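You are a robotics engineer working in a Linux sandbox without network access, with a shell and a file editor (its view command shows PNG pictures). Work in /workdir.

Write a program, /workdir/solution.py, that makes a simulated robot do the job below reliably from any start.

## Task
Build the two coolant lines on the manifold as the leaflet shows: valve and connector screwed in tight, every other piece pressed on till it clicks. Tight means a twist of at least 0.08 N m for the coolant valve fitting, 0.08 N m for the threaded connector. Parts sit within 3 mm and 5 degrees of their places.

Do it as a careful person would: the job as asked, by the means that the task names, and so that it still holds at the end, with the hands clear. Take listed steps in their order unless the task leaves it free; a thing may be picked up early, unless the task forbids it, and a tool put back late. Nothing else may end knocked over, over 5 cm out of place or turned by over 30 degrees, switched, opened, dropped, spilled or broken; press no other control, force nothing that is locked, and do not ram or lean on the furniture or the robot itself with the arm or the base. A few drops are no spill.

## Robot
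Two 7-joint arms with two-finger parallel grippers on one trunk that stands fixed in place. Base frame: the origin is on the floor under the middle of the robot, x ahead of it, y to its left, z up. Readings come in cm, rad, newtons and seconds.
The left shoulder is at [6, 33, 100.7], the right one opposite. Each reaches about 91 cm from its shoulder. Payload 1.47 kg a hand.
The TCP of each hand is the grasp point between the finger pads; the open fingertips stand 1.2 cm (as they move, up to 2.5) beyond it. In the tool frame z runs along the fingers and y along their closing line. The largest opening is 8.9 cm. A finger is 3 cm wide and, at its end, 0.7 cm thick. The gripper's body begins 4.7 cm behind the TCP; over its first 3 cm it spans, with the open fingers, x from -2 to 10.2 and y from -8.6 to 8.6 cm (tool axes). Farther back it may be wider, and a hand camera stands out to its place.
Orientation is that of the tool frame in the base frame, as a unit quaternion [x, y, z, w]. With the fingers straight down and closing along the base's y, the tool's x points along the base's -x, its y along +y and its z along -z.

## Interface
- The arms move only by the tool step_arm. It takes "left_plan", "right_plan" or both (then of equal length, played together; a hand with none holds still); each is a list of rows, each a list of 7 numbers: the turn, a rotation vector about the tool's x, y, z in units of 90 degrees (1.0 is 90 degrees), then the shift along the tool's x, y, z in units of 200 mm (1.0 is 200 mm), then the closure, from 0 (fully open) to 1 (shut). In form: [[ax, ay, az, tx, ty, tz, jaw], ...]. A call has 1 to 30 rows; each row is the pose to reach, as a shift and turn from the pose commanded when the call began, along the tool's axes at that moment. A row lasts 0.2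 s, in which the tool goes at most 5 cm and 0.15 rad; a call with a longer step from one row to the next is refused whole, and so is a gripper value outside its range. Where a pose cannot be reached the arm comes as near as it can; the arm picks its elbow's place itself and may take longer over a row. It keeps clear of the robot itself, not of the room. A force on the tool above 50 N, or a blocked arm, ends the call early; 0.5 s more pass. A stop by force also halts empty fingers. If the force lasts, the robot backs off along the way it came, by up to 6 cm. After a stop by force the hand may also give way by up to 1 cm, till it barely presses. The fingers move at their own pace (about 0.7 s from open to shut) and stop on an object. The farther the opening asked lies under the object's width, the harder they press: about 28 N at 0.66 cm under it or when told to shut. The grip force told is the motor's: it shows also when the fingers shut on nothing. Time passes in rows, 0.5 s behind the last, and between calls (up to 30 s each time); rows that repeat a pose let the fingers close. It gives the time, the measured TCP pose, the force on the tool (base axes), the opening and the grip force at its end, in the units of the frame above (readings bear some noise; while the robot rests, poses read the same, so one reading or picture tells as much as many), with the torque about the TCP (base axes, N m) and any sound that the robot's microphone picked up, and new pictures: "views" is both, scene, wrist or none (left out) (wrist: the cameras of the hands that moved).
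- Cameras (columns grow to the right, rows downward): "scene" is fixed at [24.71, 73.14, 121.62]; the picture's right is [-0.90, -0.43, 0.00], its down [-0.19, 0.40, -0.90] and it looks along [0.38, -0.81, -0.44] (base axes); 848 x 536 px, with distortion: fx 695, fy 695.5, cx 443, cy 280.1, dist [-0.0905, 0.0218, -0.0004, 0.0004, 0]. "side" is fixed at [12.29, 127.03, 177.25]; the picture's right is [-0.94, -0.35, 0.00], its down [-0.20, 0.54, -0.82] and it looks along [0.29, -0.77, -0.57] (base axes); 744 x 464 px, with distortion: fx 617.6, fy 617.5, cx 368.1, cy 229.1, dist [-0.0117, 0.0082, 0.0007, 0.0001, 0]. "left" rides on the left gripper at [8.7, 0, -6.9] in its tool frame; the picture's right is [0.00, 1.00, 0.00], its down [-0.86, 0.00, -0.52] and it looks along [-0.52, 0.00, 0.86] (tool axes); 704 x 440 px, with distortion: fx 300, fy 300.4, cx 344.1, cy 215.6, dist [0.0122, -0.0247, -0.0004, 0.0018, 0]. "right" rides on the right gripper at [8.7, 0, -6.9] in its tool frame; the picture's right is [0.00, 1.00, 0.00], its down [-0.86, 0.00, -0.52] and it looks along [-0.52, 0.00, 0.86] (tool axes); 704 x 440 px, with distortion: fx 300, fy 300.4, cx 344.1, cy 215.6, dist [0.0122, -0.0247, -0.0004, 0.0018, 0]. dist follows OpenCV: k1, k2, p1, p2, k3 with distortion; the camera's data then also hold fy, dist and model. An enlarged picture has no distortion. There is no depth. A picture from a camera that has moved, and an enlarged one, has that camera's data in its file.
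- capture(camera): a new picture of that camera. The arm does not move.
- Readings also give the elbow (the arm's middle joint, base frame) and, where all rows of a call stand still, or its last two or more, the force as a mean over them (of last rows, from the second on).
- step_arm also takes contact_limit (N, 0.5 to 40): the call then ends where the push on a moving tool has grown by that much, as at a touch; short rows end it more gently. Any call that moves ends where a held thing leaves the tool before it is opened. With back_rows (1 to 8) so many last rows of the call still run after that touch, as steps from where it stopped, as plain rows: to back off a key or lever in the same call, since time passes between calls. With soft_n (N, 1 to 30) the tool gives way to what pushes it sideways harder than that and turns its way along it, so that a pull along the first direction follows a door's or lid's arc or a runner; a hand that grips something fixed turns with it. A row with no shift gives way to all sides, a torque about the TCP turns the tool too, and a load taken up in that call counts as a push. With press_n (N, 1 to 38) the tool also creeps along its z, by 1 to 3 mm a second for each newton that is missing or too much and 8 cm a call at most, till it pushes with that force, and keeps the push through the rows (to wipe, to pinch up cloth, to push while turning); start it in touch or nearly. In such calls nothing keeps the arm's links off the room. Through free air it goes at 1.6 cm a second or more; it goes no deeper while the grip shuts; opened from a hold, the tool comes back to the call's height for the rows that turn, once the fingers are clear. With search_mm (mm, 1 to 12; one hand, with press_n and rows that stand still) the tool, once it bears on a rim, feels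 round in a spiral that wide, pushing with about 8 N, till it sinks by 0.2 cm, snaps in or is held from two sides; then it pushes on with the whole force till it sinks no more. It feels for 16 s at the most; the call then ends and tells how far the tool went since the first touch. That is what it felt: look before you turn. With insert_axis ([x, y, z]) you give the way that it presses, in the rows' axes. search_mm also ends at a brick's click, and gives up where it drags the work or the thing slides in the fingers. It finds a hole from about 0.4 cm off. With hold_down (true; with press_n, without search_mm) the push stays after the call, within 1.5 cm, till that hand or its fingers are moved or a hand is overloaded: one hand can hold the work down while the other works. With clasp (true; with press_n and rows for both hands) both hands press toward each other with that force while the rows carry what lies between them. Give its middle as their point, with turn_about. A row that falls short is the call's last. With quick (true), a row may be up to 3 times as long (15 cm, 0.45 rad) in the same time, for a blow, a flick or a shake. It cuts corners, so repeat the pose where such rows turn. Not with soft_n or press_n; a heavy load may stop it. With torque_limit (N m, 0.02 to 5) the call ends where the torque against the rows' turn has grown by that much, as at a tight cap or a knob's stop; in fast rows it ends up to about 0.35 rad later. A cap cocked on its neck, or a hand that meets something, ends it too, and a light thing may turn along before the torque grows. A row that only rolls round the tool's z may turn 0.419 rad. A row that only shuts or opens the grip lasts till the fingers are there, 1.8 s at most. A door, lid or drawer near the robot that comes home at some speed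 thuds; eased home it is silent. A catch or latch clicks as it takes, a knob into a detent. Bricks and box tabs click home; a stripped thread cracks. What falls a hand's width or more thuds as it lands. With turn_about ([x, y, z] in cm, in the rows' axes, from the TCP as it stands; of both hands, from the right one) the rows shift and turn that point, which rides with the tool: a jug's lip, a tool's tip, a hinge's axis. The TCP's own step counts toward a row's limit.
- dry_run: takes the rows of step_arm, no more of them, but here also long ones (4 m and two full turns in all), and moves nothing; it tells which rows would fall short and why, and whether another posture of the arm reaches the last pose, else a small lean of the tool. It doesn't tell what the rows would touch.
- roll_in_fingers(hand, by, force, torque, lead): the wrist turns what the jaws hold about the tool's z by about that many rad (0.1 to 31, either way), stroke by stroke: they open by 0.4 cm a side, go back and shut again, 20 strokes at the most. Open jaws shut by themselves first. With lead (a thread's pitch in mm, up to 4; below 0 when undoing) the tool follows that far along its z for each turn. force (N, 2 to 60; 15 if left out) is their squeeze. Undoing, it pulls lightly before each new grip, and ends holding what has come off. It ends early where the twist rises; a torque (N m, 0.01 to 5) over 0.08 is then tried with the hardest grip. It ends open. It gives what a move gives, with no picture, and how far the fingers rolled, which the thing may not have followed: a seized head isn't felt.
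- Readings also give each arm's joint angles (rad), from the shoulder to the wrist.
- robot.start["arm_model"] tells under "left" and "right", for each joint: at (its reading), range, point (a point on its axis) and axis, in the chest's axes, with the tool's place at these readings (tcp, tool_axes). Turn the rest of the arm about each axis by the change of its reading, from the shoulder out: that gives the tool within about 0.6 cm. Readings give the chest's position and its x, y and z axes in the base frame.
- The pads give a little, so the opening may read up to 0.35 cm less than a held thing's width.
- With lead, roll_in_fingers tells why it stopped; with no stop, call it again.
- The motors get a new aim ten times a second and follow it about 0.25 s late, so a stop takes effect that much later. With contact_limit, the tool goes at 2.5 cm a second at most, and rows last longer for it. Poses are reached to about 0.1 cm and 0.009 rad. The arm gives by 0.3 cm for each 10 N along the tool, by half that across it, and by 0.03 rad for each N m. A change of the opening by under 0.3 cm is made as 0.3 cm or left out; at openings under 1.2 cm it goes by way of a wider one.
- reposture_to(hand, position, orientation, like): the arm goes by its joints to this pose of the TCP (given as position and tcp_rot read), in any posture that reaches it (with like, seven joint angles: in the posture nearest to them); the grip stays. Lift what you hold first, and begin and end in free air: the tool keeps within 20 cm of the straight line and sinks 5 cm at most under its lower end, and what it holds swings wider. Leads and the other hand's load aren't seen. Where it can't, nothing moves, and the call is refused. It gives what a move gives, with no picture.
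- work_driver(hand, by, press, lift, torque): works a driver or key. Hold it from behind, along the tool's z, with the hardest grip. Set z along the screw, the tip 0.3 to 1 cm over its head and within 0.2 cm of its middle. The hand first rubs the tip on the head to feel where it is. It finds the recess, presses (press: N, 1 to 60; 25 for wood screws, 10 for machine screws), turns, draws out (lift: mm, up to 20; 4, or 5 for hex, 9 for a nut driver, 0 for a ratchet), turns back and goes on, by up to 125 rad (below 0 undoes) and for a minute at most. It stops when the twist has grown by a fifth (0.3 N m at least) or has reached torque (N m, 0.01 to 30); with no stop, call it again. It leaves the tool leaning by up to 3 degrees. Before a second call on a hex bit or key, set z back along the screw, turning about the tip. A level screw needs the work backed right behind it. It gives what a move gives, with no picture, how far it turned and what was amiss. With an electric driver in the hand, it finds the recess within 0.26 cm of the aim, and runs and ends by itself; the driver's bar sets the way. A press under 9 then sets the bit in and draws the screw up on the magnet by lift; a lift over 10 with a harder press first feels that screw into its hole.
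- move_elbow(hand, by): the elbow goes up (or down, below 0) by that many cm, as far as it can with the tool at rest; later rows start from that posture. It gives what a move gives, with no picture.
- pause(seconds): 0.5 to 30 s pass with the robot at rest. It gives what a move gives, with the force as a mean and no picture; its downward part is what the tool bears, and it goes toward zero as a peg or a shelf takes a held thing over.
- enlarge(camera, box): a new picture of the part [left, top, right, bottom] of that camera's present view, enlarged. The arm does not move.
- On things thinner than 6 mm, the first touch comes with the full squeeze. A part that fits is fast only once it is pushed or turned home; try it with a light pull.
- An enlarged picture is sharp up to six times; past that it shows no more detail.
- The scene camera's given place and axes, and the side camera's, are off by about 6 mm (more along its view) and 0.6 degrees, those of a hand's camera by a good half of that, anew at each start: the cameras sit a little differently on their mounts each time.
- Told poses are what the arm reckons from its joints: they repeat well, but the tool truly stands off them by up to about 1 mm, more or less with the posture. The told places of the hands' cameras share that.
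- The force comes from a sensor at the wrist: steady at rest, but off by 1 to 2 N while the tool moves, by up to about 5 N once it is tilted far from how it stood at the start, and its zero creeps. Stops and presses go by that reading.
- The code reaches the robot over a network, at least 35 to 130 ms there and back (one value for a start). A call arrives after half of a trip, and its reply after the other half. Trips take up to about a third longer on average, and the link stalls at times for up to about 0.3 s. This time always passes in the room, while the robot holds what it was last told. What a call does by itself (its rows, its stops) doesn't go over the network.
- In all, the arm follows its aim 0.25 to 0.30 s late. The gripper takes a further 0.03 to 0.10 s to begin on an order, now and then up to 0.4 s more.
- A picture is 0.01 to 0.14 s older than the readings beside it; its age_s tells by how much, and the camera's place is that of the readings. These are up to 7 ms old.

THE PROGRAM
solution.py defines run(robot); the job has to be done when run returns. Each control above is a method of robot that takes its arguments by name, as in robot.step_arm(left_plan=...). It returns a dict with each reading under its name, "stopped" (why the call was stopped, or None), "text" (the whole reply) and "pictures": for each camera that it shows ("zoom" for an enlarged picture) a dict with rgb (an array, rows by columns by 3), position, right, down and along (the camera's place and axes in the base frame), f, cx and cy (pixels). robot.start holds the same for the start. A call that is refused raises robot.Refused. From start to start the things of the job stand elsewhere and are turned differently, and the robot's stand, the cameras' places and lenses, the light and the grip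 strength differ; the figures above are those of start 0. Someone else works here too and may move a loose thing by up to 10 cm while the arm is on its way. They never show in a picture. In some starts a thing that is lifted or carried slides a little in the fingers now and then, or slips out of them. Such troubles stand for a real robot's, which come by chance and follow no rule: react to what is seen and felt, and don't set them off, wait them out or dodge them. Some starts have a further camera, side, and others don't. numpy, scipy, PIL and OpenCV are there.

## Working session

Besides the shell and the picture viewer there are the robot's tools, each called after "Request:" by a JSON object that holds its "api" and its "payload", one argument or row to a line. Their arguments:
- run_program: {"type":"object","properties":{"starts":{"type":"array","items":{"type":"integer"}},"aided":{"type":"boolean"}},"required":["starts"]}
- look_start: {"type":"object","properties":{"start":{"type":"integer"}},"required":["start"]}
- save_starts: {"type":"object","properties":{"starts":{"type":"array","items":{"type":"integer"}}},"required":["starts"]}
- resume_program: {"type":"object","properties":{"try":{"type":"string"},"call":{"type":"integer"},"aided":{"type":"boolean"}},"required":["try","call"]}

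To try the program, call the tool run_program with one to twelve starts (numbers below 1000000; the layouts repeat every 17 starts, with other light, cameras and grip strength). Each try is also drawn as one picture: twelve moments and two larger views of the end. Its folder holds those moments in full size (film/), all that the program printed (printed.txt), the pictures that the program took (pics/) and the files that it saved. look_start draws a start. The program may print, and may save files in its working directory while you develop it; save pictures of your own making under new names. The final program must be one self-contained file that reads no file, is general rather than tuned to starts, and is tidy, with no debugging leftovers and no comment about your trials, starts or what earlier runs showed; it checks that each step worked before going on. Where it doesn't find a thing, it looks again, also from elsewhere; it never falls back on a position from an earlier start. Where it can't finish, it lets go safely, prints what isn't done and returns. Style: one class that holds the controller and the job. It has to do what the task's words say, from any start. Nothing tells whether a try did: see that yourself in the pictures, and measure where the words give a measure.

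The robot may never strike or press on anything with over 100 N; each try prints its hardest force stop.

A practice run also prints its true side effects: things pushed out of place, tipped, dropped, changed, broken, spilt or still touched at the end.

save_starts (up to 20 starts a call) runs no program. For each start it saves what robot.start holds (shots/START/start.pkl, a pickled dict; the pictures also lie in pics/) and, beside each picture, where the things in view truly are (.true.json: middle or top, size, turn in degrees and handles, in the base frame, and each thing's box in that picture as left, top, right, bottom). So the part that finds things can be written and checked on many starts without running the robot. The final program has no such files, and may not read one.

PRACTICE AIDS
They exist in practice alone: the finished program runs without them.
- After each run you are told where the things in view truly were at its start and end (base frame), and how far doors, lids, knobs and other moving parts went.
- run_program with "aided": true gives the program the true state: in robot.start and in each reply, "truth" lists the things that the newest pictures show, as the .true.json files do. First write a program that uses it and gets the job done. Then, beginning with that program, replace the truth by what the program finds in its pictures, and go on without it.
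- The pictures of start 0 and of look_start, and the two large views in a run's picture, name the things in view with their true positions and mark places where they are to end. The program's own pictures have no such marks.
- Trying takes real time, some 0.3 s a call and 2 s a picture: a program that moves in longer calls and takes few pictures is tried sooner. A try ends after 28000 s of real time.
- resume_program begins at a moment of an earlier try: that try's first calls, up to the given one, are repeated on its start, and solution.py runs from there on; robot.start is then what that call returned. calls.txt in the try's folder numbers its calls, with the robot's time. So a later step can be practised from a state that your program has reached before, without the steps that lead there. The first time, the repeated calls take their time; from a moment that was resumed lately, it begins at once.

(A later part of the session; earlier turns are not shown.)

```bash
cd /workdir && awk 'length>120 {print FILENAME": "FNR}' src/*.py; ./mk.sh final; wc -l solution.py; python -c "import ast;ast.parse(open('solution.py').read())"; python -m pyflakes solution.py 2>&1 | head; cat mk.sh
```

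```text
2433 solution.py
python3.13: No module named pyflakes
#!/bin/bash
cd /workdir; if [ "$1" = final ]; then cat src/*.py > solution.py; else (cat src/*.py dbg.py; echo "${1}") > solution.py; fi; python -c "import ast;ast.parse(open('solution.py').read())"
```

```bash
cd /workdir && cat src/g_class.py | head -700
```

```text
# ---------------------------------------------------------------- the job

NO_LOAD = np.zeros((0, 3))
TIGHT_NM, TIGHTENING = 0.12, 0.245
DRAGGING_PUSH, SEATING_PUSH, GRIP_BEARS, PADS_RUB, HARDEST_PUSH, ARM_STIFFNESS = 4, 8, 25, 6, 34, 20
ASKEW, MOST_ASKEW, BRANCH_ASKEW, BRANCH_SPRING = np.radians([2.5, 4.3, 3.5, 2.0])
WALL_GAP = 13.5
ATTEMPTS = 6


class Setback(Exception):
    """A step did not work out; the scene is looked at anew."""


class CoolantLines:
    def __init__(self, robot):
        self.robot = robot
        self.state = dict(robot.start)
        self.lens = {hand: robot.start["pictures"][hand] for hand in HANDS}
        self.arms = {hand: arm_geometry(robot.start, hand) for hand in HANDS}
        self.white = {hand: white_of(make_view(self.lens[hand], 1, np.zeros(6), WIDEST, pose())) for hand in HANDS}
        self.mount = {hand: np.zeros(6) for hand in HANDS}
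        self.bench = {hand: pose() for hand in HANDS}
        self.opening = {hand: WIDEST for hand in HANDS}
        self.aim = {hand: self.told(hand) for hand in HANDS}
        self.idle = {hand: np.zeros(6) for hand in HANDS}
        self.resting = dict.fromkeys(HANDS)
        self.hands, self.active, self.ends, self.lane = [], None, None, None
        self.steps, self.step, self.loose, self.held = leaflet_steps(), None, [], None
        self.laid, self.tried = [], []
        self.ground = unmapped_bench()
        self.terrain = make_terrain(self.ground)
        self.clicks, self.setbacks, self.random = 0, 0, np.random.default_rng(0)

    # ------------------------------------------------------------ readings and plain moves

    def call(self, control, **arguments):
        try:
            reply = getattr(self.robot, control)(**arguments)
        except self.robot.Refused as refusal:
            raise Setback(f"{control} was refused: {refusal}") from refusal
        self.state.update(reply)
        heard = " ".join(line for line in reply["text"].splitlines() if "heard" in line)
        self.clicks += "snap" in heard or "click" in heard
        doubtful = self.step if "pop" in heard else None
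        while doubtful and doubtful.below:
            doubtful.fast = doubtful.done = False
            doubtful = doubtful.below
        return reply

    def told(self, hand):
        return pose(Rotation.from_quat(self.state[hand + "_tcp_rot"]).as_matrix(), self.state[hand + "_position"])

    def tool(self, hand):
        return inverse(self.bench[hand]) @ self.told(hand)

    def aimed(self, hand):
        return inverse(self.bench[hand]) @ self.aim[hand]

    def joints(self, hand):
        return np.array(self.state[hand + "_joint angles"])

    def width(self, hand):
        return self.state[hand + "_gripper_width"]

    def wrench(self, hand):
        """The force and the torque on the tool as read, in the bench's axes."""
        readings = np.array([self.state[hand + "_ft_force"], self.state[hand + "_ft_torque"]])
        return (readings @ self.bench[hand][:3, :3]).ravel()

    def borne(self, hand):
        """How much force and torque have changed since the hand was last free."""
        return self.wrench(hand) - self.idle[hand]

    def shoulder(self, hand):
        return carry(inverse(self.bench[hand]), self.arms[hand].shoulder)

    def rows(self, hand, steps, **options):
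        """Plays steps (a turn in rad and a shift in cm, in the tool's axes) with the present opening."""
        jaw = float(np.clip(1 - self.opening[hand] / WIDEST, 0, 1))
        plan = [[*map(float, np.asarray(step) / ([np.pi / 2] * 3 + [20] * 3)), jaw] for step in steps]
        reply = self.call("step_arm", **{hand + "_plan": plan}, **options)
        self.aim[hand] = self.aim[hand] @ pose(rot(steps[-1][:3]), steps[-1][3:])
        if reply["stopped"] or "press_n" in options:
            self.aim[hand] = self.told(hand)
        return reply

    def grip(self, hand, opening):
        self.opening[hand] = opening
        self.rows(hand, np.zeros((2, 6)))

    def glide(self, hand, goal, stride=1.5, swing=0.12, **options):
        """Moves the tool straight to a pose, and tells whether something stopped it."""
        way = inverse(self.aim[hand]) @ self.bench[hand] @ goal
        turn, shift = rot_vector(way[:3, :3]), way[:3, 3]
        count = int(np.clip(np.ceil(max(length(shift) / stride, length(turn) / swing)), 1, 29))
        shares = [*np.arange(1, count + 1) / count, 1]
        return self.rows(hand, np.outer(shares, [*turn, *shift]), **options)["stopped"]

    def move_freely(self, hand, goal, stride=1.5):
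        """Moves the tool straight to a pose where nothing should be in its way."""
        for _ in range(2):
            stopped = self.glide(hand, goal, stride, contact_limit=8)
            self.aim[hand], miss = self.told(hand), apart(self.tool(hand), goal)[0]
            if stopped or miss < 0.13:
                break
        if stopped or miss > 0.5:
            raise Setback("the hand was held up on its way")
        self.idle[hand] = self.wrench(hand)

    def relax(self, hand):
        """Gives way to what pushes on the tool, till little of that is left."""
        self.glide(hand, self.tool(hand), 0.4)
        for _ in range(4):
            force = self.borne(hand)[:3]
            if length(force) < 3:
                break
            self.glide(hand, shifted(self.aimed(hand), force / ARM_STIFFNESS), 0.2)
        self.aim[hand] = self.told(hand)

    def twist(self, hand, angle, **options):
        """Turns the tool about the upright through its TCP, and tells whether something stopped it."""
        return self.glide(hand, turned(self.aimed(hand), rot_z(angle), self.aimed(hand)[:3, 3]), **options)

    def lead(self, hand, goal):
        """Takes the fingertips to a pose against a resistance: as the arm gives, its aim is led on by the miss."""
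        aim, tip = goal, fingertip(self.width(hand)) * Z
        for _ in range(6):
            self.glide(hand, aim, 0.25, 0.08)
            miss = carry(goal, tip) - carry(self.tool(hand), tip)
            if not 0.025 < length(miss[:2]) < 1.0 or length(self.borne(hand)[:3]) > 12:
                break
            aim = shifted(aim, miss * [0.8, 0.8, 0])

    def settle(self, hand, force, lowest):
        """Pushes a held part down till a click, this force or this height, giving way where a ball guides it aside."""
        clicks = self.clicks
        for _ in range(32):
            borne = self.borne(hand)[:3]
            if self.clicks > clicks or borne[2] > force or self.tool(hand)[2, 3] < lowest:
                break
            aside = np.clip(borne * [0.8, 0.8, 0] / ARM_STIFFNESS, -0.15, 0.15)
            self.glide(hand, shifted(self.aimed(hand), aside - 0.13 * Z), 0.1)

    def wiggle(self, hand):
        """Circles the tool a little about its aim, so that what it presses on a ball does not stick halfway."""
        angles = np.linspace(0, 4 * np.pi, 21)
        shifts = np.minimum(0.2, 0.5 * np.sin(angles / 4))[:, None] * (rot_z(angles) @ X) @ self.tool(hand)[:3, :3]
        self.rows(hand, np.hstack([0 * shifts, shifts]))

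    def feel_in(self, hand, force, reach):
        """Presses down, feeling round for the hole under what the hand holds."""
        down = -self.tool(hand)[2, :3]
        self.rows(hand, np.zeros((3, 6)), press_n=force, search_mm=reach, insert_axis=down.tolist())
        self.relax(hand)

    def push(self, hand, force):
        """Pushes straight down from a light touch till there is a click or this force; tells whether there was.

        The arm gives under the load, also sideways, so its aim is led on by what it has given.
        """
        start, clicks = self.tool(hand), self.clicks
        aim, borne = self.aimed(hand), 0.0
        while self.clicks == clicks and borne < force:
            given = (start - self.tool(hand))[:3, 3]
            if given[2] >= 1.0 or start[2, 3] - aim[2, 3] >= 3.5:
                break
            aim = shifted(aim, given * [1, 1, 0] - np.clip((force - borne) / ARM_STIFFNESS, 0.12, 0.4) * Z)
            if self.glide(hand, aim, 0.1):
                break
            borne = self.borne(hand)[2]
        self.relax(hand)
        return self.clicks > clicks or borne >= force

    def whim(self):
        """A little chance in a choice, so that a step that did not work out is tried in another way."""
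        return 0.15 * min(self.setbacks, 3) * self.random.normal()

    def view(self, hand, picture):
        return make_view(picture, self.white[hand], self.mount[hand], self.width(hand), self.bench[hand])

    def look(self, hand, box):
        return self.view(hand, self.call("enlarge", camera=hand, box=[int(v) for v in box])["pictures"]["zoom"])

    def look_at(self, hand, target, radius):
        """An enlarged view of what lies around a target."""
        lens = self.lens[hand]
        size = np.array(lens["rgb"].shape[1::-1])
        seen = carry(inverse(self.tool(hand) @ CAMERA), target)
        half = np.minimum(lens["f"] * radius / max(seen[2], 1) * np.array([1.3, 1]), size / 2)
        middle = np.clip([lens["cx"], lens["cy"]] + lens["f"] * seen[:2] / max(seen[2], 1), half, size - half)
        return self.look(hand, (*(middle - half), *(middle + half)))

    # ------------------------------------------------------------ postures and routes

    def arm_places(self, hand, joints):
        """The tool's pose and the centres of balls that cover the arm, in the bench frame."""
        tools, balls = forward(self.arms[hand], joints)
        to_bench = inverse(self.bench[hand])
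        return to_bench @ tools, carry(to_bench, balls)

    def set_lane(self, trust):
        """The arms stay within the bench's ends, where walls may stand, or else no farther out than the shoulders."""
        right, left = trust * self.ends + [WALL_GAP, -WALL_GAP]
        self.lane = min(right, self.shoulder("right")[1] - 1.5), max(left, self.shoulder("left")[1] + 1.5)
        self.resting = dict.fromkeys(HANDS)
        self.resting = {hand: self.rest_posture(hand) for hand in HANDS}

    def arm_room(self, hand, joints, terrain=None):
        """The room to spare between an arm and the bench, its ends and the robot's trunk.

        With a terrain to plan on, the other arm is taken to be at rest; else things count as they are now.
        """
        tools, balls = self.arm_places(hand, joints)
        own = carry(self.bench[hand], balls)
        mine = np.concatenate([balls, carry(tools, HAND_BALLS)], -2)
        gaps_to = [mine[..., 1] - self.lane[0], self.lane[1] - mine[..., 1],
                   np.maximum(own[..., 0] - PLATFORM_FRONT, own[..., 2] - PLATFORM_TOP - 2) - ARM_RADIUS,
                   length(own[..., 5:, :2] - self.arms[hand].shoulder[:2]) - 17]
        other = HANDS[hand == "left"]
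        other_joints = self.resting[other] if terrain else self.joints(other)
        if other_joints is not None:
            their_tool, theirs = self.arm_places(other, other_joints)
            theirs = np.vstack([theirs, carry(their_tool, HAND_BALLS)])
            gaps_to.append(length(mine[..., None, :] - theirs).min(-1) - 2 * ARM_RADIUS - 3)
        over_bench = headroom((terrain or self.terrain).arm, balls) - ARM_RADIUS
        return np.minimum(over_bench, np.concatenate(gaps_to, -1).min(-1))

    def posture(self, hand, tool, near=None, terrain=None):
        """The easiest clear posture for a tool pose and its cost, or None; only such as an arm takes by itself."""
        joints = postures(self.arms[hand], self.bench[hand] @ tool)
        cost = strain(self.arms[hand], joints)
        if near is not None:
            cost = cost + 0.15 * length(joints - near)
        order = np.argsort(cost)[:60]
        order = order[~np.tril(length(joints[order, None] - joints[order]) < 1.2, -1).any(1)]
        order = order[self.arm_room(hand, joints[order], terrain) > 0] if len(order) else order
        return Record(joints=joints[order[0]], cost=cost[order[0]]) if len(order) else None

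    def load(self, hand):
        holds = self.held and self.held.hand == hand
        return carry(self.held.pose, self.held.part.shape.points[::9]) if holds else NO_LOAD

    def hand_room(self, hand, tools):
        """How far the hand and its load pass over everything."""
        fingers, body = hand_points(round(self.width(hand), 1))
        return headroom(self.terrain.passing, carry(tools, np.vstack([fingers[::5], body, self.load(hand)])))

    def courses(self, hand, begin, end, least_room):
        """Ways for the TCP between two postures, the lowest first: its places, and the share of the swing done at each.

        What the hand holds may fall, so it is first of all kept to the middle of the bench and just over things, and
        on a long way behind the manifold.
        """
        def room_along(places, shares):
            turns = self.arm_places(hand, begin + shares[:, None] * (end - begin))[0][:, :3, :3]
            return self.hand_room(hand, pose(turns, places))

        first, swung, last = self.arm_places(hand, np.linspace(begin, end, 3))[0][:, :3, 3]
        straight, swing = (first + last) / 2, abs(end - begin).max()
        depths = (6, 0) if abs(last[1] - first[1]) > 8 else (0,)
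        for depth, early, spare in product(depths, (0.65, 0.3), (0.4, 2.5)) if self.held else ():
            inward, onward = (spot + (np.clip(spot[0], depth, 10) - spot[0]) * X for spot in (first, last))
            places, shares = in_steps([first, inward, inward, onward, last], [0, 0, early, 1, 1], swing)
            places[:, 2] = min(first[2], last[2])
            need = places[:, 2] + np.maximum(0, least_room + spare - room_along(places, shares))
            places[:, 2] = (need - 1.5 * abs(np.subtract.outer(*[np.arange(len(need))] * 2))).max(1)
            yield in_steps([first, *places, last], [0, *shares, 1], swing)
        for rise, middle in product((0, 3, 6, 10, 15, 21), (straight, swung, (-9, *straight[1:]))):
            corners = np.array([first, first, middle, last, last])
            if self.held:
                corners[2, 0] = max(corners[2, 0], -3)
            corners[1:4, 2] = np.maximum(corners[1:4, 2], max(first[2], last[2]) + rise if rise else 0)
            course = in_steps(corners, [0, 0, 0.5, 1, 1], swing)
            if room_along(*course).min() > least_room - 1:
                yield course

    def routes(self, hand, begin, end, slack=0.0):
        """Ways from one posture toward another that keep clear of everything, and farther where the elbow may swing.

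        Without slack, none of them stretches the arm out.
        """
        def rooms(joints):
            room = self.arm_room(hand, joints)
            return np.array([room.min(), (room - 7 * (freedom(arm, joints) < 0.07)).min()])

        arm, ends = self.arms[hand], np.array([begin, end])
        tools = self.arm_places(hand, ends)[0]
        arm_rooms = np.minimum(-1, rooms(ends) - 0.5) - slack
        hand_room = min(1.5, self.hand_room(hand, tools).min() - 0.3) - slack / 2
< truncated lines 291-428 >
...nge(3, distance, 0.3)[:, None] * sight) < 0
                found.append(Record(joints=spot.joints, cost=spot.cost + 2 * hidden, sight=sight, turn=turn))
        return found

    def go_to_vantage(self, hand, spots, dislike):
        """Takes the camera to the best of these vantages that the arm can get to."""
        if not spots:
            raise Setback("no place to look from")
        spots = sorted(spots, key=lambda spot: spot.cost + dislike(spot) + 2 * self.whim())[:6]
        spot = next((spot for spot in spots if self.route(hand, self.joints(hand), spot.joints) is not None), spots[0])
        self.travel(hand, spot.joints)
        return spot

    def close_views(self, hand, target, radius, steepness, toward=None, count=2):
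        """Near views of a target from different sides, looking down about this steeply and about this way."""
        def dislike(spot):
            astray = 0 if toward is None else 1 - unit(spot.sight[:2]) @ toward[:2]
            return (4 * abs(spot.sight[2] + steepness) + 4 * astray
                    + sum(0.2 * length(spot.joints - old.joints) + 5 * max(0, 1 - angle_between(spot.sight, old.sight))
                          for old in taken))

        spots, taken, views = [], [], []
        for distance in (14, 18, 23, 28):
            spots += self.vantages(hand, target, distance) if len(spots) < 40 else []
        for _ in range(count):
            taken.append(self.go_to_vantage(hand, spots, dislike))
            views.append(self.look_at(hand, target, radius))
        return views

    def nearest_hand(self, point):
        return min(self.hands, key=lambda hand: length(point - self.shoulder(hand)) - 4 * (hand == self.active))

    def roll_and_look(self, hand):
        """A view with the hand a little higher and its wrist rolled on toward the middle of its range."""
        joints = self.joints(hand)
        before, after = forward(self.arms[hand], [joints, joints - np.copysign(0.4, joints[6]) * np.eye(7)[6]])[0]
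        self.glide(hand, shifted(self.tool(hand) @ inverse(before) @ after, 1.5 * Z), contact_limit=8)
        return self.view(hand, self.call("capture", camera=hand)["pictures"][hand])

    def find_bench(self):
        """Finds the manifold in views from both hands, turned so that the fingers do not hide it in all of them."""
        views = [self.view(hand, self.lens[hand]) for hand in HANDS]
        for _ in range(2):
            views += [self.roll_and_look(hand) for hand in 2 * HANDS]
            bench, score = find_manifold(views)
            if score > 0.55 - 0.03 * self.setbacks:
                bench = squared_to_edge(views, bench)
                self.bench, self.ends = {hand: bench for hand in HANDS}, bench_ends(views, bench)
                self.set_lane(0.88)
                return
        raise Setback("the manifold is not to be seen")

    def calibrate_hand(self, hand):
        """Measures the bench frame, as this arm reckons it, and its camera's mount from views of the manifold."""
        target = BLOCK_TOP / 2 * Z
        far = self.vantages(hand, target, 25)
        near = self.vantages(hand, target, 15) + self.vantages(hand, target, 17) or far
        seen, views = [], []

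        def sameness(spot):
            differences = [0.5 * length(rot_vector(spot.turn @ old.turn.T)) + 2 * angle_between(spot.sight, old.sight)
                           for old in seen]
            return -2.5 * min(differences, default=-2 * spot.sight[2])

        while len(views) < 18:
            seen.append(self.go_to_vantage(hand, near if len(views) % 3 else far, sameness))
            views.append(self.look_at(hand, target, 9))
            if len(views) in (12, 15, 18):
                bench, mount, marks = calibrate(views, find_manifold(views, pose())[0])
                if marks >= 24:
                    self.bench.update({each: self.bench[hand] @ bench for each in HANDS if each not in self.hands})
                    self.mount[hand] = mount
                    self.hands.append(hand)
                    self.set_lane(0.88)
                    return
        print(f"The {hand} camera could not be calibrated.")

    def built(self):
        return [step.part for step in self.steps if step.part]

    def others(self, part):
        return [other for other in self.loose if other is not part]

    def terrain_with(self, parts):
        return make_terrain(with_parts(self.ground, parts))

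    def remap(self):
        self.terrain = self.terrain_with(self.loose + self.built())

    def survey(self, distance=30.0):
        """Looks over the whole bench: finds the loose parts and maps all else."""
        stations = [((-3, beside, 0), (0, 0, -1)) for beside in (-29, 0, 29)]
        stations += [((7, beside, 0), (0, 0, -1)) for beside in (-16, 16)]
        stations += [((3, beside, 0), (0.6, 0.01 * beside, -1)) for beside in (-35, -11, 11, 33)]
        first = self.nearest_hand(self.tool(self.active)[:3, 3]) == "left"
        views, (height, width) = [], self.lens["left"]["rgb"].shape[:2]
        for target, sight in sorted(stations, key=lambda station: station[0][1], reverse=first):
            hand = self.nearest_hand(target)
            try:
                self.go_to_vantage(hand, self.vantages(hand, np.array(target, float), distance),
                                   lambda spot: 5 * angle_between(spot.sight, sight) + 1.5 * (1 + spot.turn[1, 1]))
            except Setback:
                continue
            views += [self.look(hand, (left * width, 0, (left + 0.57) * width, 0.68 * height)) for left in (0, 0.43)]
        if len(views) < 6:
            raise Setback("the bench cannot be looked over")
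        self.ends = np.sort([*self.ends, *bench_ends(views, pose())])[[0, -1]]
        front, back = free_depth(views)
        wanted = [step.shape for step in self.steps if not step.part]
        self.loose = find_parts(views, (BACK > front - 2) & (BACK < back + 1) & (BESIDE < 48), wanted, self.built())
        self.ground = map_ground(views, front, back, self.loose + self.built())
        self.remap()
        self.set_lane(1.0)

    def inspect(self, part, views):
        """Fits a loose part and its neighbours to near views."""
        everything = self.loose + self.built()
        for near in sorted(self.loose, key=lambda other: distance_between(other, part)):
            if distance_between(near, part) < 7:
                trial = Record(shape=near.shape, frame=near.frame)
                if refine(trial, views, [other for other in everything if other is not near]) > 0.42:
                    near.frame = trial.frame
                elif near is part:
                    raise Setback(f"the {part.shape.name} is not where it was")
        self.remap()

    # ------------------------------------------------------------ planning

    def approach(self, hand, tool, terrain, near=None):
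        """The posture for a tool pose that the arm can also come down to from over everything, or None."""
        found = self.posture(hand, tool, near, terrain)
        rise = max(5.5, 2.0 - headroom(terrain.passing, carry(tool, np.vstack(hand_points(3.0)))))
        raised = found and self.posture(hand, shifted(tool, rise * Z), found.joints, terrain)
        return found if raised and abs(raised.joints - found.joints)[5:].max() < 1.5 else None

    def best_pinch(self, part, others, hands, purpose, sequel):
        """The best way for one of the hands to take a part that also allows what is to follow, or None.

        The sequel gives the worth of what follows, or None, from a hand, the part's pose in it and the width.
        """
        terrain = self.terrain_with(others)
        options = pinches(part, terrain, purpose)
        for option in options:
            option.merit += self.whim()
        plans, settled, worth = [], set(), {}
        for option in sorted(options, key=lambda option: -option.merit):
            held, attitude = inverse(option.tool) @ part.frame, np.round(option.tool[:3, :3], 2).tobytes()
            for hand in hands if attitude not in settled else ():
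                key = hand, *np.round(8 * held[:3, 2]), *np.round(4 * held[:3, 3])
                if key not in worth:
                    worth[key] = sequel(hand, held, option.width)
                if worth[key] is not None:
                    settled.add(attitude)
                    found = self.approach(hand, option.tool, terrain)
                    if found:
                        value = option.merit + worth[key] - 0.4 * found.cost + 0.2 * (hand == self.active)
                        plans.append(Record(**vars(option), hand=hand, joints=found.joints, held=held, purpose=purpose,
                                            value=value))
            if len(plans) > 24:
                break
        return max(plans, key=lambda plan: plan.value, default=None)

    def best_tool(self, hand, tools, terrain, near=None):
        """Of tool poses with their merit, the best one that the arm reaches, or None."""
        plans = []
        outward = unit((tools[0][0][:3, 3] - self.shoulder(hand)) * [1, 1, 0]) if tools else None
        for tool, merit in sorted(tools, key=lambda entry: -entry[1] - entry[0][:3, 2] @ outward):
            found = self.approach(hand, tool, terrain, near) if len(plans) < 5 else None
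            if found:
                plans.append(Record(tool=tool, joints=found.joints, value=merit - 0.4 * found.cost))
        return max(plans, key=lambda plan: plan.value, default=None)

    def fitting_pinch(self, part, step, hands):
        """The best way to take a part from where it lies straight to its place, with the earlier steps done."""
        earlier = self.steps[:self.steps.index(step)]
        others = [other for other in self.others(part) if self.step_of(other) not in earlier]
        others += [before.part or before for before in earlier]
        terrain = self.terrain_with(others)

        def sequel(hand, held, width):
            plan = self.best_tool(hand, upright_tools(step, held, width, terrain, True), terrain)
            return plan and plan.value

        return self.best_pinch(part, others, hands, FITTING, sequel)

    def step_of(self, part):
        """The last step that may still need this part."""
        return [step for step in self.steps if step.shape is part.shape and not step.part][-1]

    def lies_ready(self, part):
        """Whether the fingers get a good hold of a part where it lies, in a way that fits its step."""
        plan = self.fitting_pinch(part, self.step_of(part), self.hands)
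        return plan is not None and plan.merit > 2.0

    def places_for(self, part, clear_of):
        """Free spots, each as a list of poses for a part: first where it would lie ready, then anywhere else."""
        heights = with_parts(self.ground, self.others(part) + self.built())
        here, around, spare = part.frame, spread(heights, 0.8), []
        spots = [spot for spot in free_spots(heights, part.shape)
                 if not clear_of or length(spot - middle_of(clear_of)) > 12]
        used = [spot for shape, spot in self.laid if shape is part.shape]
        for spot in sorted(spots[:8], key=lambda spot: sum(length(spot - old) < 2 for old in used)):
            ready, free = [], []
            for heading in np.radians([0, 180, 90, 270, 45, 135, 225, 315]):
                part.frame = laid_down(part.shape, spot, heading, pose(TOOL_DOWN.T) @ here)
                if headroom(around, carry(part.frame, part.shape.skin)) > -0.1 and max(apart(part.frame, here)) > 0.7:
                    (ready if self.lies_ready(part) else free).append((spot, heading))
            part.frame = here
            if free and length(spot - carry(here, part.shape.middle)) > 5:
                spare.append(free)
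            if ready:
                yield ready
        yield from spare

    def moving_pinch(self, part, places, hands, purpose):
        """The best way to take a part to one of these places."""
        others = self.others(part) + self.built()
        terrain = self.terrain_with(others)

        def sequel(hand, held, width):
            plan = self.best_tool(hand, laying_tools(part.shape, places, held, width, terrain, 1.2), terrain)
            return plan and plan.value

        return self.best_pinch(part, others, hands, purpose, sequel)

    def ease(self, part, others, purpose=MOVING):
        """The merit of the best way to pick a part up at all, among these others and what is built."""
        plan = self.best_pinch(part, others + self.built(), self.hands, purpose, lambda *_: 0.0)
        return plan.merit if plan else -np.inf

    # ------------------------------------------------------------ handling

    def plan_closely(self, part, planner):
        """Looks closely at a loose part and brings the hand above it, as the planner (given the hands) says."""
        plan = planner(self.hands)
        if plan is None:
            return None
        hand, middle = plan.hand, middle_of(part)
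        self.inspect(part, self.close_views(hand, middle, 7.0, 0.87, count=4 if part.shape is VALVE else 2))
        plan = planner([hand])
        if plan:
            self.hover(hand, plan.tool, plan.joints, 5.5)
            heights = with_parts(self.ground, self.others(part) + self.built())
            if coverage(part.shape, part.frame, self.look_at(hand, middle, 7.0), heights) < 0.7:
                raise Setback(f"the {part.shape.name} has been moved")
        return plan

    def take(self, part, planner):
        """Picks up a loose part as the planner says, and tells whether it found a way."""
        plan = self.plan_closely(part, planner)
        if plan is None:
            return False
        hand = plan.hand
        self.grip(hand, plan.opening)
        self.move_freely(hand, shifted(plan.tool, -2.2 * plan.down))
        touched = self.glide(hand, plan.tool, 0.25, contact_limit=3)
        miss = (self.tool(hand) - plan.tool)[:3, 3]
        if touched:
            self.glide(hand, shifted(self.tool(hand), -0.02 * plan.down))
        if -miss @ plan.down > max(0.2, plan.depth - 0.3):
            raise Setback(f"the fingers met something beside the {part.shape.name}")
        self.grip(hand, 0.0)
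        slack = WIDEST if plan.purpose == GATHERING else 0.8 * (part.shape is VALVE)
        if not max(0.5, plan.width - 0.5 - slack) < self.width(hand) < plan.width + 0.3 + slack:
            raise Setback(f"the fingers did not close on the {part.shape.name}")
        slid = (self.tool(hand) - plan.tool)[:3, 3] @ plan.tool[:3, :3] * [1, 0, 1]
        self.held = Record(hand=hand, part=part, pose=shifted(plan.held, -slid), width=self.width(hand))
        if part.shape is VALVE and plan.purpose == FITTING:
            self.held.pose[1, 3] = np.sign(self.held.pose[1, 1]) * (self.held.width / 2 - 1.08)
        self.loose.remove(part)
        self.remap()
        self.move_freely(hand, shifted(self.tool(hand), -1.5 * plan.down), 0.5)
        self.rise(hand, 3.5)
```

```bash
cd /workdir && sed -n '700,1200p' src/g_class.py
```

```text
        self.rise(hand, 3.5)
        self.check_hold()
        return True

    def check_hold(self):
        """Makes sure that the part is still in the fingers, and sees how it sits there."""
        hand, shape = self.held.hand, self.held.part.shape
        if abs(self.width(hand) - self.held.width) > 0.5:
            raise Setback(f"the {shape.name} slipped out of the fingers")
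        tool = self.tool(hand)
        frame = tool @ self.held.pose
        view = self.look_at(hand, carry(frame, shape.middle), shape.radius + 1.2)
        firm = np.diag([0.7, 0.7 if shape is VALVE else 3.0, 0.7, 2.5, 2.5, 2.5]) @ np.kron(np.eye(2), tool[:3, :3].T)
        alike = [other for other in self.loose + self.built() if other.shape.colour == shape.colour]
        for spreads in ((0.6, 0.4, 0.3, 0.2), (0.15, 0.1, 0.07, 0.07, 0.05)):
            frame = fit(shape, frame, evidence(shape, frame, [view], alike, 2 * spreads[0]), spreads, firm)
        if coverage(shape, frame, view) < 0.25:
            raise Setback(f"the {shape.name} is not seen in the fingers")
        ends = np.outer([0, shape.height], Z)
        if length(carry(frame, ends) - carry(tool @ self.held.pose, ends)).max() > 0.18:
            self.held.pose = inverse(tool) @ frame

    def release(self, opening):
        """Opens the fingers a little beyond a width, and tells where the part is left."""
        hand, part = self.held.hand, self.held.part
        part.frame, self.held = self.tool(hand) @ self.held.pose, None
        self.grip(hand, min(WIDEST, opening + 0.15 + 2 * PLAY))
        return part

    def lay_down(self, places):
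        hand = self.held.hand
        tools = laying_tools(self.held.part.shape, places, self.held.pose, self.held.width, self.terrain, 2.5)
        plan = self.best_tool(hand, tools, self.terrain, self.joints(hand))
        if plan is None:
            raise Setback(f"no place to lay the {self.held.part.shape.name} down")
        self.hover(hand, plan.tool, plan.joints, 4.0)
        self.move_freely(hand, shifted(plan.tool, 1.2 * Z))
        self.glide(hand, shifted(plan.tool, -0.1 * Z), 0.15, contact_limit=2.5)
        self.loose.append(self.release(self.width(hand)))
        self.remap()
        self.rise(hand, 4.0)

    def move_aside(self, part, clear_of=None, purpose=MOVING):
        """Moves a part to a better place, and tells whether the fingers could get at it."""
        if self.ease(part, self.others(part), purpose) > -np.inf:
            for places in self.places_for(part, clear_of):
                if self.take(part, lambda hands: self.moving_pinch(part, places, hands, purpose)):
                    self.laid.append((part.shape, places[0][0]))
                    self.lay_down(places)
                    return True
        return False

    def gather(self, part):
        """Fetches a part out of a corner with whatever hold there is, and looks how it has come to lie."""
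        moved = self.move_aside(part, purpose=GATHERING)
        if moved:
            self.survey()
        return moved

    def uncover(self, part):
        """Moves away a neighbour that hinders the fingers, and tells whether one could be moved."""
        alone = self.ease(part, [])
        eases = {other: self.ease(part, [other]) for other in self.others(part) if distance_between(other, part) < 12}
        return any(self.move_aside(other, part) for other in sorted(eases, key=eases.get) if eases[other] < alone - 0.1)

    def best_push(self, part, hands):
        """The best way for one of the hands to push a part to where it has more room, or None."""
        heights = with_parts(self.ground, self.others(part) + self.built())
        terrain, plans = make_terrain(heights), []

        def worth(placed):
            ease = max((pinch.merit for pinch in pinches(placed, terrain, MOVING)), default=0)
            return ease + room_around(placed, heights) + 0.05 * min(length(placed.frame[:2, 3]), 14)

        least = worth(part) + 0.3 - 0.4 * self.setbacks
        gains = [(shift, worth(placed) - least) for shift, placed in slides(part, heights)]
        for aside in (0, 0.6, 1.2, 1.8, 2.4):
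            for (shift, gain), side in product(gains, {aside, -aside}):
                tools = pushing_tools(part, shift, side, terrain, self.terrain) if gain > 0 else []
                for hand in hands:
                    plan = self.best_tool(hand, tools, self.terrain)
                    if plan and self.posture(hand, shifted(plan.tool, shift), plan.joints, terrain):
                        plans.append(Record(tool=plan.tool, joints=plan.joints, hand=hand, shift=shift,
                                            value=plan.value + gain - 0.08 * length(shift)))
            if plans:
                return max(plans, key=lambda plan: plan.value)
        return None

    def bring_fingertips(self, part, planner):
        """Brings the shut fingertips just over the place from which the planner would shift a part; gives the plan."""
        plan = self.plan_closely(part, lambda hands: planner(part, hands))
        if plan:
            self.grip(plan.hand, 0.0)
            self.move_freely(plan.hand, shifted(plan.tool, 2.5 * Z))
        return plan

    def nudge(self, part):
        """Pushes a part out of a tight place with the fingertips, and tells whether there was a way."""
        plan = self.bring_fingertips(part, self.best_push)
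        if plan is None:
            return False
        hand = plan.hand
        if not self.glide(hand, plan.tool, 0.25, contact_limit=3):
            self.glide(hand, shifted(plan.tool, plan.shift + 0.5 * unit(plan.shift)), 0.3, contact_limit=5)
            self.glide(hand, shifted(self.tool(hand), -0.3 * unit(plan.shift)))
        self.rise(hand, 4.0)
        self.survey()
        return True

    def best_drag(self, part, hands):
        """The best way for one of the hands to drag a part forward from something tall behind it, or None."""
        heights = with_parts(self.ground, self.others(part) + self.built())
        if heights[cells_of(middle_of(part) + (part.shape.radius + 3.5) * X)] < 4:
            return None
        terrain, plans = make_terrain(heights), []
        ways = [unit(shift) for shift, _ in slides(part, heights) if length(shift) < 3 and shift[0] < -1.5]
        for way, hand in product(ways, hands):
            plan = self.best_tool(hand, dragging_tools(part, way, terrain), self.terrain)
            if plan:
                plans.append(Record(tool=plan.tool, joints=plan.joints, hand=hand, way=way,
                                    value=plan.value - 3 * way[0] + self.whim()))
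        return max(plans, key=lambda plan: plan.value, default=None)

    def drag(self, part):
        """Draws a part forward under a light push of the fingertips, and tells whether there was a way."""
        plan = self.bring_fingertips(part, self.best_drag)
        if plan is None:
            return False
        hand = plan.hand
        self.glide(hand, shifted(plan.tool, -0.6 * Z), 0.12, contact_limit=2)
        stroke = rolling_stroke(plan.way, angle_between(plan.tool[:3, 2], -Z))
        shares = np.clip(np.arange(-5, 25) / 23, 0, 1)
        self.rows(hand, np.outer(shares, [0, 0, 0, *(stroke @ plan.tool[:3, :3])]), press_n=DRAGGING_PUSH)
        self.relax(hand)
        self.rise(hand, 4.0)
        self.survey()
        return True

    def dislodge(self, part, *means):
        """Gets a part out of a tight place by the first of these means that has not been tried too often already."""
        for remedy in sorted(means, key=lambda remedy: self.tried.count((remedy, part.shape)) // 2):
            self.tried.append((remedy, part.shape))
            if remedy(part):
                return True
            self.tried.pop()
        return False

    def lay_out(self):
        """Moves the parts so that each lies ready for its step, while nothing stands in the way yet."""
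        dealt_with = []
        for _ in range(16):
            part = next((part for part in self.loose if part not in dealt_with and not self.lies_ready(part)), None)
            if part is None:
                return
            if self.move_aside(part) or not (self.uncover(part)
                                             or self.dislodge(part, self.drag, self.nudge, self.gather)):
                dealt_with.append(part)

    def fetch(self, step):
        for _ in range(6):
            parts = [part for part in self.loose if part.shape is step.shape]
            if not parts:
                raise Setback(f"the {step.shape.name} is not to be found")
            parts.sort(key=lambda part: length(part.frame[:2, 3]))
            if any(self.take(part, lambda hands: self.fitting_pinch(part, step, hands)) for part in parts):
                return
            if not (any(remedy(part) for remedy in (self.move_aside, self.uncover) for part in parts)
                    or any(self.dislodge(part, self.drag, self.gather, self.nudge) for part in parts)):
                break
        raise Setback(f"the fingers cannot get at the {step.shape.name}")

    def set_on(self, step):
        """Carries the held part to its port or ball, and leaves it standing there."""
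        hand, name = self.held.hand, step.shape.name
        tools = upright_tools(step, self.held.pose, self.held.width, self.terrain)
        plan = self.best_tool(hand, tools, self.terrain, self.joints(hand))
        if plan is None:
            raise Setback(f"the {name} is not held in a way that fits")
        foot = plan.tool @ self.held.pose
        self.hover(hand, plan.tool, plan.joints, 3.0)
        self.move_freely(hand, shifted(plan.tool, 2.5 * Z))
        self.check_hold()
        options = [tool for tool, _ in upright_tools(step, self.held.pose, self.held.width, self.terrain)]
        goal = min(options, key=lambda tool: length(rot_vector(tool[:3, :3] @ plan.tool[:3, :3].T)), default=None)
        if goal is None or length(rot_vector(goal[:3, :3] @ plan.tool[:3, :3].T)) > 0.6:
            raise Setback(f"the {name} has slid in the fingers")
        clear = 1.9 if step.shape is FLAT_NOZZLE else 1.3
        self.move_freely(hand, shifted(goal, (clear + 0.5) * Z), 0.5)
        self.move_freely(hand, shifted(goal, clear * Z), 0.25)
        clicked = self.seat(step, goal)
        step.part = self.release(max(self.width(hand), np.ptp(step.shape.points @ self.held.pose[1, :3])))
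        step.part.frame[:3, 3], step.fast = foot[:3, 3], clicked
        self.remap()
        self.rise(hand, 2.0)

    def seat(self, step, goal):
        """Lowers the held part into its port or onto its ball, and tells whether it clicked.

        A nozzle rides high on its ball till it snaps on, so it is pressed as hard as the grip bears. The pads that
        hold the flat one rub on the bead below, and would pull the hose off if they were drawn back shut.
        """
        hand, clicks = self.held.hand, self.clicks

        def height():
            return (self.tool(hand) - goal)[2, 3] * (self.clicks == clicks)

        def press(force):
            if step.below and self.clicks == clicks:
                self.settle(hand, force, goal[2, 3] - 0.4)

        self.glide(hand, shifted(goal, -0.25 * Z), 0.1, contact_limit=4)
        if step.shape is not FLAT_NOZZLE:
            for _ in range(2):
                if step.below and height() > SEATED + 0.12:
                    press(SEATING_PUSH)
                    self.wiggle(hand)
            if height() > (0.7 if step.below else 0.22):
                self.feel_in(hand, SEATING_PUSH, 4)
            press(SEATING_PUSH)
            if height() > (0.7 if step.below else 0.45):
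                raise Setback(f"the {step.shape.name} did not find its place")
        if step.shape.swivels:
            press(GRIP_BEARS + PADS_RUB * (step.shape is FLAT_NOZZLE))
        self.relax(hand)
        return self.clicks > clicks

    def reach_down(self, frame, headings, opening, turn):
        """Brings a hand above a frame with its fingers along the frame's axis, in one of these headings.

        It has to be able to make a turn, given as a rotation vector, from there.
        """
        plans = []
        for hand, heading in product(self.hands, headings):
            tool = frame @ pose(rot_z(heading) @ TOOL_DOWN, fingertip(opening) * Z)
            found = [self.posture(hand, turned(tool, rot(share * turn), frame[:3, 3]), terrain=self.terrain)
                     for share in (0, 0.5, 1)]
            if all(found) and abs(found[0].joints - found[2].joints).max() < length(turn) + 0.8:
                plans.append((sum(f.cost for f in found) / 3 + 0.1 * length(found[0].joints - self.joints(hand))
                              - (hand == self.active), hand, tool, found[0].joints))
        if not plans:
            raise Setback("no arm reaches the place from above")
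        _, hand, tool, joints = min(plans, key=lambda plan: plan[0])
        self.use(hand)
        self.hover(hand, tool, joints, 3.0)
        self.grip(hand, opening)
        return hand, tool

    def pinch_top(self, step, turn, headings=None, crown=None):
        """Takes a part that stands in its place from above, so that it can be given a turn."""
        shape, axis = step.shape, step.part.frame[:3, 2]
        height, width = crown or shape.crown
        headings = headings or ((0, 180) if shape.wide else range(0, 360, 30))
        hand, tool = self.reach_down(shifted(step.part.frame, height * axis), np.radians(headings), width + 1.35, turn)
        self.move_freely(hand, shifted(tool, (shape.height - height + 0.25) * axis))
        self.move_freely(hand, tool, 0.3)
        self.grip(hand, 0.0)
        if abs(self.width(hand) - width) > 0.3:
            raise Setback(f"the fingers did not close on the {shape.name}")
        return hand, tool

    def turn_in_port(self, step, twist):
        """Lifts a fitting just off its thread, turns it and sets it down again."""
        hand, tool = self.pinch_top(step, twist * Z)
        self.glide(hand, shifted(tool, 0.27 * Z), 0.1)
        self.twist(hand, twist)
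        self.glide(hand, shifted(self.tool(hand), -0.5 * Z), 0.08, contact_limit=4)
        self.let_go_of_top(hand)
        step.part.frame = step.part.frame @ pose(rot_z(twist))

    def let_go_of_top(self, hand):
        self.relax(hand)
        self.grip(hand, self.width(hand) + 1.35)
        self.rise(hand, 2.0)

    def screw_in(self, step):
        """Starts a fitting's thread under a light push, and runs it in till a little of it is left."""
        hand, tool = self.pinch_top(step, -0.8 * Z)
        self.glide(hand, shifted(tool, -0.3 * Z), 0.1)
        self.twist(hand, -0.8)
        self.glide(hand, self.tool(hand))
        self.call("roll_in_fingers", hand=hand, by=THREAD_TURNS * 2 * np.pi - 1.3, force=15, torque=0.06,
                  lead=THREAD_PITCH_MM)
        self.aim[hand], step.part.frame[2, 3] = self.told(hand), step.frame[2, 3]
        self.let_go_of_top(hand)

    def tighten(self, step):
        """Turns a fitting on in small steps till it resists enough, and tells whether it did."""
        hand, twists = self.pinch_top(step, -1.9 * Z)[0], [0.0, 0.0]
        while len(twists) < 22 and np.mean(twists[-2:]) < TIGHT_NM:
            self.twist(hand, -0.1 if max(twists[-2:]) < 0.05 else -0.04)
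            twists.append(self.borne(hand)[5])
        tight = np.mean(twists[-2:]) >= TIGHT_NM
        if tight and step.shape is CONNECTOR:
            self.twist(hand, -TIGHTENING, swing=0.04)
        self.let_go_of_top(hand)
        return tight

    def turn_valve_on(self, step, angle):
        """Turns the tight valve on, or back, by its body, which bears more twist than its ball."""
        hand = self.pinch_top(step, -angle * Z, headings=(90, 270), crown=(2.4, 2.15))[0]
        self.twist(hand, -angle, swing=0.03)
        self.let_go_of_top(hand)
        step.part.frame = step.part.frame @ pose(rot_z(-angle))

    def unscrew(self, step):
        """Takes the valve off its thread and leaves it standing in the port."""
        step.fast = False
        self.turn_valve_on(step, -0.6)
        hand = self.pinch_top(step, 0.8 * Z)[0]
        for _ in range(3):
            if self.call("roll_in_fingers", hand=hand, by=-4 * np.pi, force=15, lead=-THREAD_PITCH_MM)["stopped"]:
                break
        self.aim[hand] = self.told(hand)
        self.glide(hand, shifted(self.tool(hand), -1.0 * Z), 0.08, contact_limit=4)
        self.let_go_of_top(hand)

    def press_on(self, step):
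        """Takes a part on its ball from above, turns it as it is to stand and, unless it is fast, presses it home."""
        stands = step.part.frame
        turn = rot_vector(step.frame[:3, :3] @ stands[:3, :3].T)
        hand = self.pinch_top(step, turn)[0]
        spring = step.fast * step.shape.swivels * (0.015 * unit(turn * [1, 1, 0]) + 0.1 * turn * [1, 1, 0])
        self.lead(hand, turned(self.tool(hand), rot(spring) @ rot(turn), carry(stands, JOINT)))
        step.fast = step.fast or self.push(hand, HARDEST_PUSH)
        self.let_go_of_top(hand)
        step.part.frame = step.frame

    def measure(self, step, steepness):
        """Looks at a step's place, notes how its part stands there and tells how far that is from finished, or None."""
        shape, middle = step.shape, carry(step.frame, step.shape.middle)
        facing = step.part.frame[:3, 1] if shape is VALVE else None
        views = self.close_views(self.nearest_hand(middle), middle, shape.radius + 2.5, steepness, facing)
        others, starts = [part for part in self.built() + self.loose if part is not step.part], [step.part.frame]
        if shape.swivels:
            starts += [step.frame @ turned(pose(rot_z(twist)), rot(0.35 * lean), JOINT) for lean in (X, -X, Y, -Y)
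                       for twist in np.radians([0, 60, 120] if shape.wide else [0])]
        trials = [Record(shape=shape, frame=frame) for frame in starts]
        scores = [refine(trial, views, others, 0.4) for trial in trials]
        seen = inverse(step.frame) @ trials[int(np.argmax(scores))].frame
        offset, tilt = carry(seen, JOINT) - JOINT, angle_between(seen[:3, 2], Z)
        lean = rot(tilt * unit(np.cross(Z, seen[:3, 2])))
        twist = yaw_of(lean.T @ seen[:3, :3])
        if shape is not VALVE:
            twist = shape.wide * ((twist + np.pi / 2) % np.pi - np.pi / 2)
        highest, most_tilt = (1.0, 0.7) if shape.swivels else (0.75, 0.25)
        unseen = max(scores) < (0.15 if self.carried_by(step) else 0.3)
        if unseen or length(offset[:2]) > 0.4 or offset[2] > highest or tilt > most_tilt:
            return None
        stands = turned(pose(rot_z(twist)), lean if shape.swivels else np.eye(3), JOINT)
        step.part.frame = step.frame @ shifted(stands, max(offset[2], 0) * Z)
        self.remap()
        return Record(high=offset[2], twist=twist, askew=np.hypot(tilt, twist))

    def examine(self, step):
        found = self.measure(step, 0.55) or self.measure(step, 0.85)
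        if found is None:
            self.forget(step)
            raise Setback(f"the {step.shape.name} does not stand in its place")
        return found

    def carried_by(self, step):
        return [above for above in self.steps if above.below is step and above.part]

    def forget(self, step):
        step.part, step.fast, step.done = None, False, False
        for above in self.carried_by(step):
            self.forget(above)

    def screw_tight(self, step):
        """Screws a fitting tight. Its thread takes whole turns, so the valve's handle is first set as it is to end.

        It is set by turning against the thread, which would otherwise catch too early.
        """
        found = self.examine(step)
        if found.high > 0.25:
            for _ in range(7 if step.shape is VALVE else 0):
                if abs(found.twist - THREAD_CATCH) > 0.035:
                    self.turn_in_port(step, min((THREAD_CATCH - found.twist) % (2 * np.pi), 2))
                    found = self.examine(step)
            self.screw_in(step)
        step.fast = any(self.tighten(step) for _ in range(4))
        found = self.examine(step)
        for _ in range(2):
            if step.fast and 0.035 < found.twist < 0.5:
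                self.turn_valve_on(step, found.twist)
                found = self.examine(step)
        return found

    def fasten(self, step):
        """Screws a fitting tight, and the valve anew if its handle has ended askew."""
        found = self.screw_tight(step)
        for _ in range(2):
            if step.fast and abs(found.twist) > MOST_ASKEW:
                self.unscrew(step)
                found = self.screw_tight(step)
        return found

    def click_on(self, step):
        """Presses a part on till it clicks, and aims a nozzle till it stands as it should."""
        found = self.examine(step)
        for _ in range(5):
            if not step.fast or step.shape.swivels and found.askew > ASKEW:
                self.press_on(step)
                found = self.examine(step)
        return found

    def branch_twist(self, step):
        """How far the branch is turned, told from where its nozzles stand, as they hide its balls."""
        middle = carry(step.frame, step.shape.height * Z)
        views = self.close_views(self.nearest_hand(middle), middle, 6.5, 0.7)
        nozzles = [Record(shape=above.shape, frame=above.frame) for above in self.carried_by(step)]
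        others = [part for part in self.built() if part.shape is not ROUND_NOZZLE]
        if len(nozzles) < 2 or any(refine(a, views, others + [b], 0.4) < 0.4 for a, b in permutations(nozzles)):
            return 0.0
        span = carry(nozzles[1].frame, JOINT) - carry(nozzles[0].frame, JOINT)
        return np.arctan2(-span[0], span[1])

    def aim_branch(self, step):
        """Turns the branch on its ball by a nozzle's foot, till it stands as it should. It springs back a little."""
        nozzle, foot = self.carried_by(step)[0], step.frame[:3, 3]
        for _ in range(3):
            twist = self.branch_twist(step)
            if abs(twist) < BRANCH_ASKEW:
                return
            turn = -twist - np.copysign(BRANCH_SPRING, twist)
            nozzle.part.frame = turned(nozzle.frame, rot_z(twist), foot)
            hand = self.pinch_top(nozzle, turn * Z, headings=(0, 180), crown=(0.3, 2.0))[0]
            self.lead(hand, turned(self.tool(hand), rot_z(turn), foot))
            self.let_go_of_top(hand)
            nozzle.part.frame = nozzle.frame

    def carry_out(self, step):
        self.step = step
        if step.part is None:
            self.fetch(step)
            self.set_on(step)
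        if step.fast and step.shape is BRANCH and self.carried_by(step):
            self.aim_branch(step)
        elif self.carried_by(step):  # It is pressed home through the part that it carries.
            self.examine(step)
        else:
            found = self.click_on(step) if step.below else self.fasten(step)
            step.fast &= found.high < 0.25
            if not step.fast:
                raise Setback(f"the {step.shape.name} is not home")
            if step.shape.swivels and found.askew > MOST_ASKEW:
                raise Setback(f"the {step.shape.name} stands askew")
        step.done = True

    def work_up_to(self, step):
        """Carries out a step, after any earlier one that has come undone."""
        step.done = False
        for _ in range(len(self.steps) + 2):
            undone = [other for other in self.steps[:self.steps.index(step) + 1] if not other.done]
            if not undone:
                return
            self.carry_out(undone[0])
        raise Setback("the line keeps coming apart")

    def clear_hand(self):
        """Lays down what is still held, and gets the hand clear of things."""
        hand = self.active
        if self.held and self.width(hand) > 0.5:
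            self.glide(hand, self.above(hand, self.tool(hand), 1.0), contact_limit=15)
            spots = free_spots(with_parts(self.ground, self.loose + self.built()), self.held.part.shape)
            self.lay_down(list(product(spots[:4], np.radians(np.arange(0, 360, 45)))))
        self.held = None
        if self.opening[hand] == 0:
            self.grip(hand, self.width(hand) + 2 * PLAY)
        self.glide(hand, self.above(hand, self.tool(hand), 1.0), contact_limit=15)

    def recover(self):
        self.clear_hand()
        self.survey(30.0 - 3 * (self.setbacks % 3))

    def persist(self, action, remedy):
        """Does something, again after a remedy each time it does not work out, and tells whether it did."""
        for self.setbacks in range(ATTEMPTS):
            try:
                if self.setbacks:
                    remedy()
                action()
                return True
            except (Setback, ValueError, cv2.error) as setback:
                print(f"Setback: {setback}.")
        return False

    def prepare(self):
        if self.ends is None:
            self.find_bench()
        for hand in sorted(HANDS, key=lambda hand: -length(self.shoulder(hand))):
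            if hand not in self.hands and length(self.shoulder(hand)[:2]) < 78:
                self.calibrate_hand(hand)
        if not self.hands:
            raise Setback("no camera could be calibrated")
        self.set_lane(1.0)
        self.survey()

    def build(self):
        """Carries out the steps, and at the end goes once more over the parts that later work may have turned."""
        self.persist(self.lay_out, self.recover)
```

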